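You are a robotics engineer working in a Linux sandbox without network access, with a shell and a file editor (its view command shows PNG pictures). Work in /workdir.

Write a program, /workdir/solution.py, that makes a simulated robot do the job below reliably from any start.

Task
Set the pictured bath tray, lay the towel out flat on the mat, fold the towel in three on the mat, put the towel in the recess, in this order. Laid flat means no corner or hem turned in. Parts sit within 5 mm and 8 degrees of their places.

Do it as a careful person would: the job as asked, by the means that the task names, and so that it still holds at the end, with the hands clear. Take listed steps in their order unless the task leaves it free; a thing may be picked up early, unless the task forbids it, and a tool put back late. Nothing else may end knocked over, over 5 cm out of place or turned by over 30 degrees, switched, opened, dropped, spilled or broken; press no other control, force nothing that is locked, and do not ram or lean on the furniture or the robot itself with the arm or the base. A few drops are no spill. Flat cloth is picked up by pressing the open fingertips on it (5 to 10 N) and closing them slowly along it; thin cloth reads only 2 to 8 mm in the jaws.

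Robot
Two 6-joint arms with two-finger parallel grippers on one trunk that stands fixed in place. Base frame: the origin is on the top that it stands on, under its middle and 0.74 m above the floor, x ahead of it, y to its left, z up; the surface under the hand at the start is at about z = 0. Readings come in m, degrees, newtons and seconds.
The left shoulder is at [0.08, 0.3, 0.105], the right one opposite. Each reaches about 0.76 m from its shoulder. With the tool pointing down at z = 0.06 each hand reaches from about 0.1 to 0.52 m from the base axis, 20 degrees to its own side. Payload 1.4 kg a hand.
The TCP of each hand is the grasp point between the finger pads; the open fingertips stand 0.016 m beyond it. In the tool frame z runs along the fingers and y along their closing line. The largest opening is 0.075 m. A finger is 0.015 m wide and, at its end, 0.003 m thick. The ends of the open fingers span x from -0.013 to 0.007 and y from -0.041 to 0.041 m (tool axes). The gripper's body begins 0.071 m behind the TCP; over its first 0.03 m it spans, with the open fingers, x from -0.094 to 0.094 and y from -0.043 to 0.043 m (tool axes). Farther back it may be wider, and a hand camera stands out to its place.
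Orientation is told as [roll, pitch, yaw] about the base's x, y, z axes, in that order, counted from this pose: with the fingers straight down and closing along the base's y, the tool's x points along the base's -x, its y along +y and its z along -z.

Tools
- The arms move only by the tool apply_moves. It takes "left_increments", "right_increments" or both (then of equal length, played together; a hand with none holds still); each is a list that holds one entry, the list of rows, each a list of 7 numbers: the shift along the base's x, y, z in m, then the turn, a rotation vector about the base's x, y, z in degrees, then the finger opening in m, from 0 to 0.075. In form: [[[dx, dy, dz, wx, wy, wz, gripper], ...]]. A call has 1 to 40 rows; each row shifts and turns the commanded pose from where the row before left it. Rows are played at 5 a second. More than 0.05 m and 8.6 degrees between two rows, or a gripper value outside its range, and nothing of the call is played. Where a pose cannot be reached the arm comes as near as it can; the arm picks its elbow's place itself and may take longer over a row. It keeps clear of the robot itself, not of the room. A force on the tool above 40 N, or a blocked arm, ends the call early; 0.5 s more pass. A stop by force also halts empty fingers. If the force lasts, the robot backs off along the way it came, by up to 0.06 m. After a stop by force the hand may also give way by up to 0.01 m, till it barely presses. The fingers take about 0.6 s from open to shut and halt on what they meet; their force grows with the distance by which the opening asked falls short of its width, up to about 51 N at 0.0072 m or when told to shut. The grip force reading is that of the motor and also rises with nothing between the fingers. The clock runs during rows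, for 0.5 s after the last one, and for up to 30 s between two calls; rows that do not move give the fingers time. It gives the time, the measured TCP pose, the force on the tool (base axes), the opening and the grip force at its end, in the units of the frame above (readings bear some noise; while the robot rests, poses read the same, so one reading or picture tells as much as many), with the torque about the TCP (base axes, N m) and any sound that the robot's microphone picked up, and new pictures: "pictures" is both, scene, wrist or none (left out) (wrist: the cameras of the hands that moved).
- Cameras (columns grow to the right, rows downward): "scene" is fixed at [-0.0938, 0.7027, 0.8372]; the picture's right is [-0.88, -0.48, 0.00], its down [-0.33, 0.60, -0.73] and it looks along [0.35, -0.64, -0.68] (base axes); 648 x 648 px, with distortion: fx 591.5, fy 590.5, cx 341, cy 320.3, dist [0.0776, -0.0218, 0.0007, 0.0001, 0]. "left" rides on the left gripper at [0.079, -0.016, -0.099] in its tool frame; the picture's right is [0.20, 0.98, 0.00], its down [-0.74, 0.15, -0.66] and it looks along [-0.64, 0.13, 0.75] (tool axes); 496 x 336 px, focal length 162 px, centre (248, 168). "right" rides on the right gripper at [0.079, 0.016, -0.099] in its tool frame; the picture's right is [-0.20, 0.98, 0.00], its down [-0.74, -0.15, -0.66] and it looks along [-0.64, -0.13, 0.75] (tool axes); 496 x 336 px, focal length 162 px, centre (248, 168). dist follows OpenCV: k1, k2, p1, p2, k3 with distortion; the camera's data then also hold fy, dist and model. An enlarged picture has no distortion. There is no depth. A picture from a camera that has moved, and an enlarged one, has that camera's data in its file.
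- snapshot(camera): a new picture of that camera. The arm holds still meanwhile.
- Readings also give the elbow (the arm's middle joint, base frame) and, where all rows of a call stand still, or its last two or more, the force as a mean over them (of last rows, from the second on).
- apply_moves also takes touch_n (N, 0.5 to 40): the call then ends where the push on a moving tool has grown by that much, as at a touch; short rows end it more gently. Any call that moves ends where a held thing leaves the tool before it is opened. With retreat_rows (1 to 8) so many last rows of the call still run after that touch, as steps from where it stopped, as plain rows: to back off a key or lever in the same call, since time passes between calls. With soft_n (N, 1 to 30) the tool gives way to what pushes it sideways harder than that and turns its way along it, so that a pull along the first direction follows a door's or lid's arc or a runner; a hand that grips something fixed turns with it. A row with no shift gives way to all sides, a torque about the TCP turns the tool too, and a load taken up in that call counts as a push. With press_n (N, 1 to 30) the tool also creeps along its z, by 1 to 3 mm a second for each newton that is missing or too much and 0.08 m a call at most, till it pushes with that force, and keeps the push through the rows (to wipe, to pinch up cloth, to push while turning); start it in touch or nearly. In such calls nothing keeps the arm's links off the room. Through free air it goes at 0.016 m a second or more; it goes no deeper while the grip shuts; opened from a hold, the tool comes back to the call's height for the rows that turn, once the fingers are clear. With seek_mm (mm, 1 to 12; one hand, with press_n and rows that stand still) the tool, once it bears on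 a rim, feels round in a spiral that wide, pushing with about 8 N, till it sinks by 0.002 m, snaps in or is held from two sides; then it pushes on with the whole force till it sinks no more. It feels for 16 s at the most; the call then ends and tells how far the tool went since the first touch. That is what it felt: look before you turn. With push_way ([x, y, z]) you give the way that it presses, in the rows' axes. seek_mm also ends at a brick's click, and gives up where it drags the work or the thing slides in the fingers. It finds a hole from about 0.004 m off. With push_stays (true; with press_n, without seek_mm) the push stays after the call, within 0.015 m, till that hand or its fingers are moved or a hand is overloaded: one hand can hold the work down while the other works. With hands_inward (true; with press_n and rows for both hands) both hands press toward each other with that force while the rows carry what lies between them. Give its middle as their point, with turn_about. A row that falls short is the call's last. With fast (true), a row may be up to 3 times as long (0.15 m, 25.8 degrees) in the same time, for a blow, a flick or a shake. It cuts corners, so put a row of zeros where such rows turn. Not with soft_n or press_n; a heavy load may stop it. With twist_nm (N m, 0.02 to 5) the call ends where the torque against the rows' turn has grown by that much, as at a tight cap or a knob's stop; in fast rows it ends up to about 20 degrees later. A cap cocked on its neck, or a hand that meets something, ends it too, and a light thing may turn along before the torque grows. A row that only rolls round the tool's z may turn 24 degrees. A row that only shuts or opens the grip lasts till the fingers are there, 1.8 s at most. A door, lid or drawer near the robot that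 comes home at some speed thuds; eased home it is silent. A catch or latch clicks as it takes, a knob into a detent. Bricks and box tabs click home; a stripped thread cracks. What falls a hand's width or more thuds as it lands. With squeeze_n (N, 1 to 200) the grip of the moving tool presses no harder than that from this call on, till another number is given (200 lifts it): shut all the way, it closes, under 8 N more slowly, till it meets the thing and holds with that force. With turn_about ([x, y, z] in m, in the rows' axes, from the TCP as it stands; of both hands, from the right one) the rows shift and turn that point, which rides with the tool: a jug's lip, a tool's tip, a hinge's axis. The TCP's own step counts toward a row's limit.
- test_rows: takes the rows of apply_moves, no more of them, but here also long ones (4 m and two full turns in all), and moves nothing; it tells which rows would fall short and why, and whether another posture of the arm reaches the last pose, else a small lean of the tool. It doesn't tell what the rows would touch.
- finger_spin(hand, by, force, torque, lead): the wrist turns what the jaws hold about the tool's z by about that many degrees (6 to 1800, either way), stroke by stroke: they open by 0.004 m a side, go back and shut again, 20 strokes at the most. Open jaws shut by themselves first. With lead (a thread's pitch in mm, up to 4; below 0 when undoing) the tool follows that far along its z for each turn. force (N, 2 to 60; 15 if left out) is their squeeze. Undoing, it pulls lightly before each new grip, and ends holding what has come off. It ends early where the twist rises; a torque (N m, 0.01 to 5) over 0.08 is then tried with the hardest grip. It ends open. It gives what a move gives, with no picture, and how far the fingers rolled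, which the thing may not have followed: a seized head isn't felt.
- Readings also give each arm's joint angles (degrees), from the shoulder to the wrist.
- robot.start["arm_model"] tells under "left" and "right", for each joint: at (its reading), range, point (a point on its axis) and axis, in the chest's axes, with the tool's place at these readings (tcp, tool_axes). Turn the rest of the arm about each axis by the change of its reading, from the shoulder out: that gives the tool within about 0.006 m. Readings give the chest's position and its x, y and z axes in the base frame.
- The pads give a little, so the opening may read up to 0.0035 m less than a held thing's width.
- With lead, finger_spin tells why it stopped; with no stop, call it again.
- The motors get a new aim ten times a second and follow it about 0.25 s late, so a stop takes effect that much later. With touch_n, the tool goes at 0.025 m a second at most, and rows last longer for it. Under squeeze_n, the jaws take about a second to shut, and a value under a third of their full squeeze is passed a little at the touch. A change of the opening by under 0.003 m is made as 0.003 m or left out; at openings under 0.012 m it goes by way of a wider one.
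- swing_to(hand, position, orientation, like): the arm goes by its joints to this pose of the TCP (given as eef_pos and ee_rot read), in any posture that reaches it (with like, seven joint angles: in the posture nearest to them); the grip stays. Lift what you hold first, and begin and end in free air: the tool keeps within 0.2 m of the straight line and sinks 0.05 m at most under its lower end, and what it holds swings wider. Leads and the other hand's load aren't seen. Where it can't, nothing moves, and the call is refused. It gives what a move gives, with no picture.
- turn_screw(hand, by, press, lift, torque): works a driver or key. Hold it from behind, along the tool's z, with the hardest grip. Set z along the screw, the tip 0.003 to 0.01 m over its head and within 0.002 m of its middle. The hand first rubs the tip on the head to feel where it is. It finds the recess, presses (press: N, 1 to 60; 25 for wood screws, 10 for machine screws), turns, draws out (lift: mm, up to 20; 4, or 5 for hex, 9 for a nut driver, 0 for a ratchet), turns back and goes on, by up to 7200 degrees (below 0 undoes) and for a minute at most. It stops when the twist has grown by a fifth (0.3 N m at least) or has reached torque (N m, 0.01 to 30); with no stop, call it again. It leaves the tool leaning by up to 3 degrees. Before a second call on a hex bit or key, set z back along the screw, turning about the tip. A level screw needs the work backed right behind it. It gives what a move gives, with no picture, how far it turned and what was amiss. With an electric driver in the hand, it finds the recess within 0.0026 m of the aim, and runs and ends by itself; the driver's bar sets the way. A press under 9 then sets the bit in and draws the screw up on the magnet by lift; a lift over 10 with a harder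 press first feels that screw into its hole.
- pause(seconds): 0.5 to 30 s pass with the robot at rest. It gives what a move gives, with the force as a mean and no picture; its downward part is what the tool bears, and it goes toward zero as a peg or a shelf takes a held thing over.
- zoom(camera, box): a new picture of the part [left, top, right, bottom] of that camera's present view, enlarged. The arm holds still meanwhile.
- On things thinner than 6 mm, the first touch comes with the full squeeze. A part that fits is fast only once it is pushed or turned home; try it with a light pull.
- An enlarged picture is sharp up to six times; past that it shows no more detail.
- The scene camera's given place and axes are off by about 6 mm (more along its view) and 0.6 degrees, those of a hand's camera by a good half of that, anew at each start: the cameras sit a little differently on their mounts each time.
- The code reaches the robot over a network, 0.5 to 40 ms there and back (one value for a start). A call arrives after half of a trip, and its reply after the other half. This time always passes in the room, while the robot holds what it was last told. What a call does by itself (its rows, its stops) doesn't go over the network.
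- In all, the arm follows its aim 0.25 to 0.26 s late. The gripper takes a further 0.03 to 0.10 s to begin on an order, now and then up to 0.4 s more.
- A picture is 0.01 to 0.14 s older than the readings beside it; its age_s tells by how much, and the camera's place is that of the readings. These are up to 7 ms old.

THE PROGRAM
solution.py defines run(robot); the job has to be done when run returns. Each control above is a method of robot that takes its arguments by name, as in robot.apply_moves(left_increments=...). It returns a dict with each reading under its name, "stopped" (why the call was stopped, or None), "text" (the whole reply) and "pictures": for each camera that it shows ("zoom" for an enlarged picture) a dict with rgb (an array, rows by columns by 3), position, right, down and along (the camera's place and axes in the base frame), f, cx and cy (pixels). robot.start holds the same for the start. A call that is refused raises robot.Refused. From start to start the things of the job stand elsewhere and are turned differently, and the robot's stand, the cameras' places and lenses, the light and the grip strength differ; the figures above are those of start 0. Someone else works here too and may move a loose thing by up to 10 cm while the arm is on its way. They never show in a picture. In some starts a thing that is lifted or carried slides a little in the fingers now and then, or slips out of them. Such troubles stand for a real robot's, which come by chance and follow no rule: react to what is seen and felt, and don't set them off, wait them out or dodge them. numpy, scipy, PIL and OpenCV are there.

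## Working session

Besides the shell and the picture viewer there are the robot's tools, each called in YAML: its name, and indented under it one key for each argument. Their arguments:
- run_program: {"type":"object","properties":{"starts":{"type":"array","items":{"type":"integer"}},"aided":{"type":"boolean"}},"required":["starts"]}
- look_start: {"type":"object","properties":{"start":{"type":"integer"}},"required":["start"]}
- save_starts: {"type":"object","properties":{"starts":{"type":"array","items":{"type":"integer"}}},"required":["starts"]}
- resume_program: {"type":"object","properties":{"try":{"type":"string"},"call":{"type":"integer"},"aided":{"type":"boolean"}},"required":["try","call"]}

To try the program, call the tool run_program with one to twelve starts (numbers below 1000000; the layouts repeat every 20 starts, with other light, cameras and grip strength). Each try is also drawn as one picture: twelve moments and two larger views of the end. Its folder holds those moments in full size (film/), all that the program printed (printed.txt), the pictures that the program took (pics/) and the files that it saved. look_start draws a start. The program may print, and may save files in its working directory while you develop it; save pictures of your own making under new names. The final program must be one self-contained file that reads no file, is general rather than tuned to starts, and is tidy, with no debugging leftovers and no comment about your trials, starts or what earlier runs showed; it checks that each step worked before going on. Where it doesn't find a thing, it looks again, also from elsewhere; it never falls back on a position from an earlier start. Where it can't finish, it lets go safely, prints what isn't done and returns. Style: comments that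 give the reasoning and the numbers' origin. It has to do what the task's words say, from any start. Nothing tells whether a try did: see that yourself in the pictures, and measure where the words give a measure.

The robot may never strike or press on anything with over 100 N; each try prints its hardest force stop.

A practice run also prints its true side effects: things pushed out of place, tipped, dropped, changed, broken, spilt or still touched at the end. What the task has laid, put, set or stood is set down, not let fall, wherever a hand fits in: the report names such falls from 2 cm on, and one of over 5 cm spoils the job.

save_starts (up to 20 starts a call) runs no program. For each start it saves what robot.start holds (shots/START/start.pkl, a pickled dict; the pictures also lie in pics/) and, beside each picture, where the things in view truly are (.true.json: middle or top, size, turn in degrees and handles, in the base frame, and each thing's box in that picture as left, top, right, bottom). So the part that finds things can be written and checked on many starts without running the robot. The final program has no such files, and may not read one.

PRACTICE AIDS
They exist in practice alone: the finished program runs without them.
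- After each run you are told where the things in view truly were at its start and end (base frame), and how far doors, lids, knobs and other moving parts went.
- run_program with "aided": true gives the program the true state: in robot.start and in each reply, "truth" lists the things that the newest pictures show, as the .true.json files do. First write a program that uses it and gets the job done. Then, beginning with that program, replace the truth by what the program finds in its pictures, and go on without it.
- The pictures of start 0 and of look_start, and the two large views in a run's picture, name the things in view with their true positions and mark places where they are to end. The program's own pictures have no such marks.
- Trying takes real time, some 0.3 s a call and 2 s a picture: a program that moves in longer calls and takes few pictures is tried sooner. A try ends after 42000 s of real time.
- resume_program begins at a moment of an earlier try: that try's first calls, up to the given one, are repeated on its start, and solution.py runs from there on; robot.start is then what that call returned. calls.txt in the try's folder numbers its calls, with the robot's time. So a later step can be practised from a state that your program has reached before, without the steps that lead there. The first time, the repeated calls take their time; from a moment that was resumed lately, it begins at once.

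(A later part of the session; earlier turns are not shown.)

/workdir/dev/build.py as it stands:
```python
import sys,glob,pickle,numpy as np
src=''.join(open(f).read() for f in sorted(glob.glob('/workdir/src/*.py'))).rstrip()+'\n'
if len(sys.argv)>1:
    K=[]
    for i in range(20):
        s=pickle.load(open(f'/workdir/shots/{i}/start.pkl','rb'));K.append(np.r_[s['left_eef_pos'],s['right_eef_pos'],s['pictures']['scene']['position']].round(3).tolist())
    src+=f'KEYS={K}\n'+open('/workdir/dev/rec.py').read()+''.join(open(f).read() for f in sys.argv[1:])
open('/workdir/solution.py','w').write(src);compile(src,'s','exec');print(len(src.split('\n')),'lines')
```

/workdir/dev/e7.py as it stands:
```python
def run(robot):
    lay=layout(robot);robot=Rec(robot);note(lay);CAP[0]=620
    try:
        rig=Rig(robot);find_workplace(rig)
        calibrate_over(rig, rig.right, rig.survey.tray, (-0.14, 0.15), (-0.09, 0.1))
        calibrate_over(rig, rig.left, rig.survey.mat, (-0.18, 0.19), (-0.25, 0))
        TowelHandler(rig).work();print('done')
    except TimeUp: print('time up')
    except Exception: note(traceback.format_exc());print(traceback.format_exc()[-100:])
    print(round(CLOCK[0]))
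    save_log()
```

```bash
cd /workdir; cat src/b_vision.py
```

```text
# ---------------------------------------------------------------- pictures

BALL = np.array([unit(way) for way in itertools.product((-1, 0, 1), repeat=3) if any(way)])


class View:
    """A picture with the pose of its camera and a mask of what the own hand hides."""

    def __init__(self, picture, frame, casts=None):
        """`casts` collects the table's hue as this camera has shown it so far."""
        self.frame = frame
        self.rgb = np.asarray(picture["rgb"])
        self.size = np.array(self.rgb.shape[1::-1])
        self.focal = np.array([picture["f"], picture.get("fy", picture["f"])])
        self.centre = np.array([picture["cx"], picture["cy"]])
        self.dist = picture.get("dist")
        self.smooth = cv2.GaussianBlur(self.rgb.astype(np.float32), (0, 0), 0.7)
        self.white = self.find_white([] if casts is None else casts)
        self.hidden = np.zeros(self.rgb.shape[:2], np.float32)
        self.fitted = False  # whether tray or mat have confirmed the pose
        self.maps = {}

    def find_white(self, casts):
        """The table's colour: its hue is the commonest bright and nearly grey one, and stays
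        with the camera; its brightness follows each picture's exposure."""
        pixels = self.smooth[::3, ::3].reshape(-1, 3)
        pixels = pixels[(pixels.max(axis=1) < 245) & (pixels[:, 1] > 110)]
        hues = tint(pixels, np.ones(3))[:, :2]
        # Strong casts are warm or cool; a green one is more likely the mat. The first picture shows mostly table.
        known, reach = (np.median(casts, axis=0), 0.1) if casts else (np.array([0.04, -0.14]), 0.3)
        likely = 0.08 + np.exp(-((hues - known) @ [0.55, 0.85] / 0.1) ** 2)
        counts, reds, blues = np.histogram2d(*hues.T, round(200 * reach), known[:, None] + [-reach, reach],
                                             weights=likely * pixels[:, 1] ** 3)
        red, blue = np.unravel_index(ndimage.gaussian_filter(counts, 1.2).argmax(), counts.shape)
        if counts.any() and len(casts) < 7:
            casts.append([reds[red] + 0.005, blues[blue] + 0.005])
        red, blue = np.median(casts, axis=0) if casts else known
        table = pixels[np.linalg.norm(hues - [red, blue], axis=1) < 0.04, 1]
        green = np.clip(np.percentile(table, 65), 150, 220) if len(table) > 200 else 178.0
        return (green + 6) * np.exp([red, 0, blue]) - 6

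    def at(self, frame):
        other = copy.copy(self)
        other.frame = frame
        return other

    @property
    def eye(self):
        return self.frame[:3, 3]

    def depth(self, points):
        return (np.asarray(points) - self.eye) @ self.frame[:3, 2]

    def project(self, points):
        local = (np.asarray(points) - self.eye) @ self.frame[:3, :3]
        flat = local[..., :2] / np.maximum(local[..., 2:], 1e-3)
        if self.dist is not None:  # the tangential terms are below a tenth of a pixel
            square = np.minimum(np.sum(flat * flat, axis=-1, keepdims=True), 1.5)
            flat = flat * (1 + square * (self.dist[0] + square * (self.dist[1] + square * self.dist[4])))
        return flat * self.focal + self.centre

    def on_plane(self, pixels, z):
        """Where the pixels' rays meet a level plane (for cameras without distortion)."""
        flat = (np.asarray(pixels, float) - self.centre) / self.focal
        rays = np.concatenate([flat, np.ones_like(flat[..., :1])], axis=-1) @ self.frame[:3, :3].T
        return self.eye + rays * (z - self.eye[2]) / np.minimum(rays[..., 2:], -1e-3)

    def sample(self, pixels, image=None):
        image = self.smooth if image is None else image
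        grid = np.clip(pixels - 0.5, -9, 9999).astype(np.float32).reshape(-1, pixels.shape[-2], 2)
        values = cv2.remap(image, grid, None, cv2.INTER_LINEAR, borderMode=cv2.BORDER_REPLICATE)
        return values.reshape(pixels.shape[:-1] + image.shape[2:])

    def shows(self, pixels):
        inside = ((pixels > 1) & (pixels < self.size - 1)).all(axis=-1)
        return inside & (self.sample(pixels, self.hidden) < 0.1)

    def hide(self, points, rim=0.002):
        """Mask a convex solid, with a rim for the error of its place."""
        if self.depth(points).min() > 0.005:
            hull = cv2.convexHull(np.clip(self.project(points) - 0.5, -9999, 9999).round().astype(np.int32))
            cv2.fillConvexPoly(self.hidden, hull, 1.0)
            thickness = 2 * rim * self.focal[0] / self.depth(points).mean()
            cv2.polylines(self.hidden, [hull], True, 1.0, max(1, round(thickness)))

    def hide_balls(self, balls):
        for *centre, radius in balls:
            if self.depth(centre) > 1.3 * radius:
                self.hide(centre + radius * BALL)

    def tint(self, pixels):
        return tint(self.sample(pixels), self.white)

    def looks(self, likeness):
        """How much each pixel looks like a material."""
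        if likeness not in self.maps:
            self.maps[likeness] = likeness(tint(self.smooth, self.white)).astype(np.float32)
        return self.maps[likeness]

    def creases(self):
        """A map of thin edges, however faint, as vectors at twice the angle of their normals.

        Subtracting a blurred copy takes out broad shading, which runs one way over many pixels."""
        logs = cv2.GaussianBlur(np.log(self.rgb.astype(np.float32) + 12), (0, 0), 1.0)
        down, right = np.gradient(logs, axis=(0, 1))
        ways = np.stack([(right * right - down * down).mean(axis=2), 2 * (right * down).mean(axis=2)], axis=-1)
        ways /= np.linalg.norm(ways, axis=2, keepdims=True) + 0.015 ** 2  # grain makes slopes of about 0.015
        ways = cv2.GaussianBlur(ways, (0, 0), 1.5) - 0.7 * cv2.GaussianBlur(ways, (0, 0), 4)
        return ways * (self.hidden < 0.1)[..., None]

    def without(self, solids):
        """A copy in which these convex solids are masked too."""
        other = copy.copy(self)
        other.hidden = self.hidden.copy()
        for points in solids:
            other.hide(points)
        return other

    def telling(self, pixels):
        """Where the colour says something: not hidden, not burnt out, and not as dark as a motor."""
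        colours = self.sample(pixels)
        return self.shows(pixels) & (colours.max(axis=-1) < 250) & (colours[..., 1] > 0.3 * self.white[1])


def tint(rgb, white):
    """Log red/green, log blue/green and log brightness against the table's colour; then the raw colour.

    The first two hardly change in shadow or with the camera's colour cast."""
    red, green, blue = np.moveaxis(np.log((rgb + 6.0) / (white + 6.0)), -1, 0)
    return np.concatenate([np.stack([red - green, blue - green, green], axis=-1), rgb], axis=-1)


def above(value, limit, softness):
    return np.clip((value - limit) / (2 * softness) + 0.5, 0, 1)


def warmth(t):
    return t[..., 0] - t[..., 1]


def lightness(t):
    return t[..., 2]


def blueness(t):
    """Log blue/green, less the yellowness that shadows have here."""
    return t[..., 1] - 0.1 * np.minimum(t[..., 2], 0)


# How much a tint looks like each material, from 0 to 1. The limits lie between the tints that
# these materials and their usual backgrounds have in light and in shade.

def like_wood(t):
    return above(warmth(t), 0.35, 0.12) * above(t[..., 0], 0.0, 0.05)


def like_mat(t):
    return above(-t[..., 0], 0.17, 0.06) * above(-t[..., 1], -0.16, 0.05)


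def like_towel(t):
    burnt_out = above(t[..., 5], 243, 5) * above(-t[..., 0], 0.13, 0.03)
    return np.maximum(above(t[..., 1], 0.17, 0.06) * above(t[..., 1] - t[..., 0], 0.26, 0.08), burnt_out)


def like_teal(t):
    return above(-t[..., 0], 0.42, 0.12) * above(t[..., 1] - 0.4 * t[..., 0], 0.05, 0.08)


def like_green(t):
    return above(-t[..., 0], 0.3, 0.08) * above(-t[..., 1] + 0.3 * t[..., 0], 0.02, 0.07)


def like_purple(t):
    return above(t[..., 0], 0.12, 0.06) * above(t[..., 1], 0.18, 0.1)


def like_card(t):
    return above(t[..., 0], 0.11, 0.04) * above(-t[..., 1], 0.25, 0.08) * above(-t[..., 2], 0.2, 0.15)


def lit_from_above(likeness):
    """The likeness for the side of a part that has fallen over: card is then as light as the wood."""
    return like_wood if likeness is like_card else likeness


def like_soap(t):
    yellow = above(-blueness(t), 0.11, 0.05) * above(t[..., 2] - t[..., 1], -0.6, 0.2)
    burnt_out = above(t[..., 4], 243, 7)
    return np.maximum(yellow, burnt_out) * above(t[..., 0], -0.2, 0.05) * above(-t[..., 0] - 0.25 * t[..., 1], -0.06, 0.03)


def like_slate(t):
    cool = blueness(t) - t[..., 0]
    grey_blue = above(cool, 0.09, 0.04) * above(-blueness(t), -0.24, 0.04) * above(t[..., 0], -0.3, 0.06)
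    return np.maximum(grey_blue, like_black(t))


def like_black(t):
    return above(-t[..., 2], 1.0, 0.3) * above(-abs(t[..., 0]), -0.25, 0.08) * above(-t[..., 1], -0.2, 0.08)


def like_pale(t):
    return above(-np.hypot(t[..., 0], blueness(t)), -0.14, 0.05) * above(t[..., 2], -0.9, 0.25)


def like_clutter(t):
    """Any colour but those of the grey table and of the blue strip that the robot stands on."""
    strip = np.hypot(t[..., 0] + 0.15, blueness(t) - 0.28)
    return above(np.minimum(np.hypot(t[..., 0], blueness(t)), strip), 0.2, 0.04)


def table_grid(x_range, y_range, step):
    """Points on the table; the first index runs along x, the second along y."""
    x, y = np.meshgrid(np.arange(*x_range, step), np.arange(*y_range, step), indexing="ij")
    return np.stack([x, y, np.zeros_like(x)], axis=-1)


# ---------------------------------------------------------------- fitting models to edges

# A kind of edge is a function of the tints inside and outside it. It gives how well they fit,
# and whether the picture gets brighter (1), darker (-1) or changes in any way (0) going outward.

def wood_ends(inner, outer):
    return (warmth(inner) > 0.2) & (warmth(inner) > warmth(outer) + 0.13), 0


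def wood_darkens(inner, outer):
    return warmth(inner) > 0.2, -1


def hollow_ends(inner, outer):
    return (warmth(inner) > 0.15) & (warmth(outer) > 0.15), 1


def mat_ends(inner, outer):
    return (inner[..., 0] < -0.12) & (outer[..., 0] > inner[..., 0] + 0.06), 0


@functools.cache
def material_ends(likeness):
    def kind(inner, outer):
        inside = likeness(inner)
        return 0.25 + 0.3 * inside + 0.45 * np.maximum(inside - likeness(outer), 0), 0
    return kind


def find_edges(view, pixels, normals, kinds, reach):
    """For each sample, the offset along its normal to the best edge within its reach (or NaN)."""
    span = math.ceil(reach.max()) + 2
    steps = np.arange(-span, span + 0.1, 0.5)
    line = pixels[:, None] + steps[None, :, None] * normals[:, None]
    along = normals[:, None, ::-1] * [1, -1]
    colours = sum(view.sample(line + k * along) for k in (-1, 0, 1)) / 3
    steps = steps[4:-4]
    change, tints = colours[:, 5:-3] - colours[:, 3:-5], tint(colours, view.white)
    slope, fitting = np.linalg.norm(change, axis=2), np.zeros(change.shape[:2])
    for kind in set(kinds):
        rows = kinds == kind
        fitting[rows], sign = kind(tints[rows, :-8], tints[rows, 8:])
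        if sign:
            slope[rows] = sign * change[rows].sum(axis=2) / math.sqrt(3)
    fitting *= (slope >= np.roll(slope, 1, axis=1)) & (slope >= np.roll(slope, -1, axis=1))
    fitting *= view.shows(line[:, 4:-4]) & (abs(steps) < reach[:, None])
    # Grain grows with the root of the brightness; beyond 3 times the grain, nearness counts more.
    strength = slope / np.sqrt(colours[:, 4:-4].mean(axis=2) + 10)
    score = np.minimum(strength, 2.4 + 0.2 * strength) * np.exp(-0.7 * (steps / reach[:, None]) ** 2) * fitting
    rows, best = np.arange(len(pixels)), np.clip(score.argmax(axis=1), 1, len(steps) - 2)
    before, peak, after = slope[rows, best - 1], slope[rows, best], slope[rows, best + 1]
    offsets = steps[best] + 0.25 * (before - after) / np.minimum(before - 2 * peak + after, -1e-6)
    return np.where(score[rows, best] > 0.5, offsets, np.nan)


def slopes_of(function, x):
    value = function(x)
    return value, np.stack([(function(x + 1e-6 * e) - value) / 1e-6 for e in np.eye(len(x))], axis=-1)


def fit_edges(model, prior, start=None, doubt=1.0):
    """Fit unknowns x (mean zero, covariance `prior`) so that a model's edges lie on the pictures'.

    model(x) yields (view, pixels_of, normals, kinds, pixels per metre) for each picture.
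    The search narrows round by round from `doubt` times the prior's spread. Returns x, its
    covariance and the number of samples in view and of those that found their edge."""
    x = np.zeros(len(prior)) if start is None else start.copy()
    pull, covariance, count, found = np.linalg.inv(prior), prior, 0, 0
    for share in (1.0, 0.6, 0.3, 0.1, 0.0):
        parts, count = [], 0
        for view, pixels_of, normals, kinds, scale in model(x):
            pixels, slopes = slopes_of(pixels_of, x)
            keep = view.shows(pixels) if len(pixels) else np.zeros(0, bool)
            if not keep.any():
                continue
            slopes = np.einsum("ni,nij->nj", normals, slopes)[keep]
            # Edges are good to a quarter of a pixel and the models to a quarter of a millimetre.
            noise = np.hypot(0.25, 0.00025 * scale[keep])
            spread = doubt * share * np.sqrt(np.einsum("ni,ij,nj->n", slopes, prior, slopes))
            reach = np.minimum(2.5 * spread + 1 + 3.5 * noise, 30)
            offsets = find_edges(view, pixels[keep], normals[keep], kinds[keep], reach)
            good = np.isfinite(offsets)
            parts.append(np.column_stack([offsets, noise, reach, slopes])[good])
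            count += keep.sum()
        data = np.vstack(parts) if parts else np.zeros((0, 3 + len(x)))
        offsets, noise, reach, slopes = data[:, 0], data[:, 1], data[:, 2], data[:, 3:]
        step = np.zeros(len(x))
        for tolerance in (1.0, 0.5, 0.3, 0.2, 0.15, 0.15):
            misses = offsets - slopes @ step
            # Neighbouring samples err together, so each counts as a ninth of a measurement.
            weights = 1 / (1 + (misses / np.maximum(noise, tolerance * reach)) ** 2) / (3 * noise) ** 2
            covariance = np.linalg.inv(pull + slopes.T @ (weights[:, None] * slopes))
            step = covariance @ (slopes.T @ (weights * offsets) - pull @ x)
        x = x + step
        found = int(np.sum(abs(offsets - slopes @ step) < 2.5 * noise))
    return x, covariance, int(count), found


def outward(view, points, tangents):
    """Outward picture normals of an outline that runs anticlockwise seen from above."""
    along = view.project(points + 1e-4 * tangents) - view.project(points)
    along /= np.linalg.norm(along, axis=1, keepdims=True) + 1e-12
    return along[:, ::-1] * [-1, 1]


# ---------------------------------------------------------------- tray and mat

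# The tray in its own frame: x along its length toward the mouthwash hole, y toward the recess.
# Outer sizes are the product's; the hollows were measured in enlarged pictures.
TRAY_HALF = np.array([0.175, 0.125])
TRAY_TOP = 0.024
ROW_Y = -0.072
HOLE_X = {"mouthwash": 0.1357, "lotion": 0.0743, "bath oil": 0.012, "tub": -0.0582}
POCKET_X, POCKET_HALF = -0.135, np.array([0.027, 0.0382])
RECESS_Y, RECESS_HALF, RECESS_FLOOR = 0.049, np.array([0.1667, 0.0677]), 0.006
WALL_X = 0.41  # the wall behind the tray
# The corners of the instruction card, which leans back behind the tray's far end.
CARD = np.vstack([box_corners((0.18, 0.29), (-0.16, 0.23), (0,)), box_corners((0.287,), (-0.16, 0.23), (0.275,))])
MAT_HALF = 0.185


def rectangle(centre, half, z, step, trim):
    """Points and tangents along a rectangle, anticlockwise, leaving out its rounded corners."""
    corners = np.asarray(centre) + np.asarray(half) * [[-1, -1], [1, -1], [1, 1], [-1, 1]]
    rows = []
    for a, b in zip(corners, np.roll(corners, -1, axis=0)):
        way = unit(b - a)
        rows += [[*(a + s * way), z, *way, 0] for s in np.arange(trim, norm(b - a) - trim, step)]
    return np.array(rows)


def circle(centre, radius, z, count):
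    turn = np.linspace(0, 2 * math.pi, count, endpoint=False)
    cos, sin = np.cos(turn), np.sin(turn)
    return np.column_stack([centre[0] + radius * cos, centre[1] + radius * sin, z + 0 * cos, -sin, cos, 0 * cos])


# The hollows have a 2 mm chamfer; its lower edge is the one that shows.
TRAY_RIM = rectangle((0, 0), TRAY_HALF, TRAY_TOP - 0.0004, 0.006, 0.008)
TRAY_HOLLOWS = np.vstack(
    [rectangle((0, RECESS_Y), RECESS_HALF, TRAY_TOP - 0.002, 0.006, 0.008),
     rectangle((POCKET_X, ROW_Y), POCKET_HALF, TRAY_TOP - 0.002, 0.004, 0.004)]
    + [circle((x, ROW_Y), 0.0216 if name == "tub" else 0.0163, TRAY_TOP - 0.002, 20)
       for name, x in HOLE_X.items()])
MAT_RIM = rectangle((0, 0), (MAT_HALF, MAT_HALF), 0.0, 0.006, 0.016)


def inside_rectangle(points, place, half):
    """Distance inside (positive) a rectangle at place = (x, y, yaw)."""
    local = apply(inverse(flat_pose(*place)), points)
    return np.min(half - abs(local[..., :2]), axis=-1)


def card_clearance(points, tray):
    """Rough distance to the instruction card, with 12 mm to spare at the end that the hand works beside."""
    x, y, z = np.moveaxis(apply(inverse(tray), points), -1, 0)
    gaps = np.stack([0.93 * (0.18 + 0.39 * z - x), abs(y - 0.029) - 0.201, z - 0.275], axis=-1)
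    return solid_distance(gaps)


class Survey:
    """A Kalman filter over both arms' errors and the places of tray and mat.

    Every hand picture that shows some of their edges improves it, and gets its own exact pose."""

    # What the arm model leaves unexplained in one picture, and how far the tray may creep.
    PICTURE_NOISE = np.r_[[0.0009] * 3, [0.17 * DEG] * 3, 0.0002, 0.0002, 0.03 * DEG, [1e-5] * 3]

    def __init__(self, arms, tray, mat):
        self.arms = arms
        self.places = np.r_[tray, mat]
        # The scene camera's 6 mm and 0.6 degrees make about 2 cm on the table.
        sigma = np.r_[Arm.ERROR_SIGMA, Arm.ERROR_SIGMA, [0.02, 0.02, 3 * DEG] * 2]
        self.covariance = np.diag(sigma ** 2)

    @property
    def tray(self):
        return flat_pose(*self.places[:3])

    @property
    def mat(self):
        return flat_pose(*self.places[3:])

    def locate(self, view, arm, q):
        """The camera's pose as fitted to tray and mat, and whether the fit is sound."""
        frame, seen = self.update(view, arm, q, self.covariance, 0.35)
        if frame is None and seen > 100:  # the tray may have been moved; only a very good fit proves that
            loose = self.covariance.copy()
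            loose[-6:-3, -6:-3] += np.diag([0.03, 0.03, 8 * DEG]) ** 2
            frame, _ = self.update(view, arm, q, loose, 0.6)
            note('tray loose', seen, frame is not None, self.places[:3])
        return view.frame if frame is None else frame, frame is not None

    def update(self, view, arm, q, known, least_share):
        """One step of the filter from the covariance `known`, unless too few of the edges are found.

        Returns the camera's pose or None, and the number of edge samples in view."""
        count = len(Arm.ERROR_SIGMA)
        slopes = np.zeros((12, len(known)))
        first = self.arms.index(arm) * count
        slopes[:6, first:first + count] = arm.camera_slopes(q)
        slopes[6:, -6:] = np.eye(6)
        prior = slopes @ known @ slopes.T + np.diag(self.PICTURE_NOISE ** 2)
        vague = np.sqrt(np.diag(prior)[[0, 1, 2, 6, 7, 9, 10]].max()) > 0.03 or self.spread(view, prior) > 5
        start = self.fit_areas(view, prior) if vague else None
        doubt = min(1.0, 3 / max(self.spread(view, prior), 1e-6)) if vague else 1.0
        x, covariance, seen, found = fit_edges(lambda x: [self.edges(view, x)], prior, start, doubt)
        pull = np.linalg.inv(prior)
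        # 45 is far out for a chi-square of 12 degrees of freedom.
        if found < least_share * max(seen, 70) or x @ pull @ x > 45:
            return None, seen
        gain = known @ slopes.T @ pull
        change = gain @ x
        self.covariance = known - gain @ (prior - covariance) @ gain.T
        for k, each in enumerate(self.arms):
            each.error = each.error + change[k * count:(k + 1) * count]
        # Hand back the pose as measured against the tray's filtered place.
        fitted = flat_pose(*(self.places[:3] + x[6:9]))
        self.places = self.places + change[-6:]
        return self.tray @ inverse(fitted) @ nudged(view.frame, x[:6]), seen

    def spread(self, view, prior):
        """How far off the expected edges may be, in pixels of a whole picture."""
        _, pixels_of, normals, _, _ = self.edges(view, np.zeros(12))
        pixels, slopes = slopes_of(pixels_of, np.zeros(12))
        keep = view.shows(pixels) if len(pixels) else []
        slopes = np.einsum("ni,nij->nj", normals, slopes)[keep]
        if not len(slopes):
            return 0.0
        spreads = np.sqrt(np.einsum("ni,ij,nj->n", slopes, prior, slopes))
        return float(np.percentile(spreads, 80)) * min(1.0, 170 / view.focal[0])

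    def edges(self, view, x):
        seen = view.at(nudged(view.frame, x[:6]))
        tray, mat = flat_pose(*(self.places[:3] + x[6:9])), flat_pose(*(self.places[3:] + x[9:]))
        samples = np.vstack([TRAY_RIM, TRAY_HOLLOWS, MAT_RIM])
        on_mat = (np.arange(len(samples)) >= len(samples) - len(MAT_RIM))[:, None]
        points = np.where(on_mat, apply(mat, samples[:, :3]), apply(tray, samples[:, :3]))
        tangents = np.where(on_mat, samples[:, 3:] @ mat[:3, :3].T, samples[:, 3:] @ tray[:3, :3].T)
        sight = seen.eye - points
        facing = np.sum(np.cross(tangents, UP) * sight, axis=1) > 0
        kinds = np.where(on_mat[:, 0], mat_ends, hollow_ends)
        kinds[:len(TRAY_RIM)] = np.where(facing[:len(TRAY_RIM)], wood_darkens, wood_ends)
        # The tray hides the mat's rim behind it, and the card stands on a part of it.
        grazing = points + sight * (TRAY_TOP + 0.003) / np.maximum(sight[:, 2:], 1e-3)
        covered = inside_rectangle(grazing, self.places[:3] + x[6:9], TRAY_HALF) > -0.002
        covered |= card_clearance(points, tray) < 0.004
        keep = (seen.depth(points) > 0.02) & ~(on_mat[:, 0] & covered)
        local, on_mat = samples[keep, :3], on_mat[keep]

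        def pixels_of(x):
            placed = np.where(on_mat, apply(flat_pose(*(self.places[3:] + x[9:])), local),
                              apply(flat_pose(*(self.places[:3] + x[6:9])), local))
            return view.at(nudged(view.frame, x[:6])).project(placed)

        normals = outward(seen, points[keep], tangents[keep])
        return view, pixels_of, normals, kinds[keep], view.focal[0] / seen.depth(points[keep])

    def fit_areas(self, view, prior):
        """A first fit, from afar: lay the tray on the wooden pixels and the mat on the green ones."""
        pixels = np.stack(np.meshgrid(*[np.arange(3.0, n, 6) for n in view.size]), axis=-1).reshape(-1, 2)
        colours = view.tint(pixels)
        ground = view.on_plane(pixels, 0.0)
        keep = view.telling(pixels) & (like_towel(colours) < 0.5)
        keep &= np.linalg.norm(ground - view.eye, axis=1) < 0.8
        pixels, colours = pixels[keep], colours[keep]
        labels = np.r_[like_wood(colours), like_mat(colours)]
        x, pull = np.zeros(12), np.linalg.inv(prior)

        def depths(x):
            seen = view.at(nudged(view.frame, x[:6]))
            tray = [inside_rectangle(seen.on_plane(pixels, z), self.places[:3] + x[6:9], TRAY_HALF)
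                    for z in (0.0, TRAY_TOP)]
            mat = inside_rectangle(seen.on_plane(pixels, 0.0), self.places[3:] + x[9:], MAT_HALF)
            return np.r_[np.maximum(*tray), np.where(tray[1] > 0, np.minimum(mat, -tray[1]), mat)]

        for blur in (0.015, 0.015, 0.012, 0.01, 0.008, 0.006, 0.005, 0.004, 0.003, 0.003):
            depth, slopes = slopes_of(depths, x)
            share = 0.5 + 0.5 * np.tanh(depth / blur / 2)
            slopes = slopes * (share * (1 - share) / blur)[:, None]
            x = x + np.linalg.solve(pull + slopes.T @ slopes, slopes.T @ (labels - share) - pull @ x)
        return x


def find_rectangle(views, likeness, half, z):
    """(x, y, yaw) of the rectangle of this colour within reach, or None; hidden parts do no harm."""
    step = 0.005
    grid = table_grid((0.0, 0.7), (-0.75, 0.75), step)
    votes, voters = 0.0, 1e-6
    for view in views:
        pixels = view.project(grid + z * UP)
        voting = view.telling(pixels) & (view.depth(grid) > 0.02)
        votes, voters = votes + voting * likeness(view.tint(pixels)), voters + voting
    mask = np.minimum(2 * votes / voters, 1).astype(np.float32)
    reach = step * math.ceil((norm(half) + 0.04) / step)
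    patch = table_grid((-reach, reach + step / 2), (-reach, reach + step / 2), step)
    best = (0.4 * 4 * half[0] * half[1] / step ** 2, None)  # at least 40 % of it must show
    for yaw in np.radians(np.arange(-90, 90, 3) if half[0] != half[1] else np.arange(-45, 45, 3)):
        depth = inside_rectangle(patch, (0, 0, yaw), half)
        kernel = np.where(depth > 0, 1.0, -1.0 * (depth > -0.03)).astype(np.float32)
        score = cv2.filter2D(mask, -1, kernel, borderType=cv2.BORDER_CONSTANT)
        cell = np.unravel_index(score.argmax(), score.shape)
        if score[cell] > best[0]:
            best = (score[cell], np.r_[grid[cell][:2], yaw])
    return best[1]
```

```bash
cd /workdir; sed -i 's/CAP\[0\]=620/CAP[0]=800/' dev/e7.py; python3 dev/build.py dev/e7.py
```

```text
3124 lines
```

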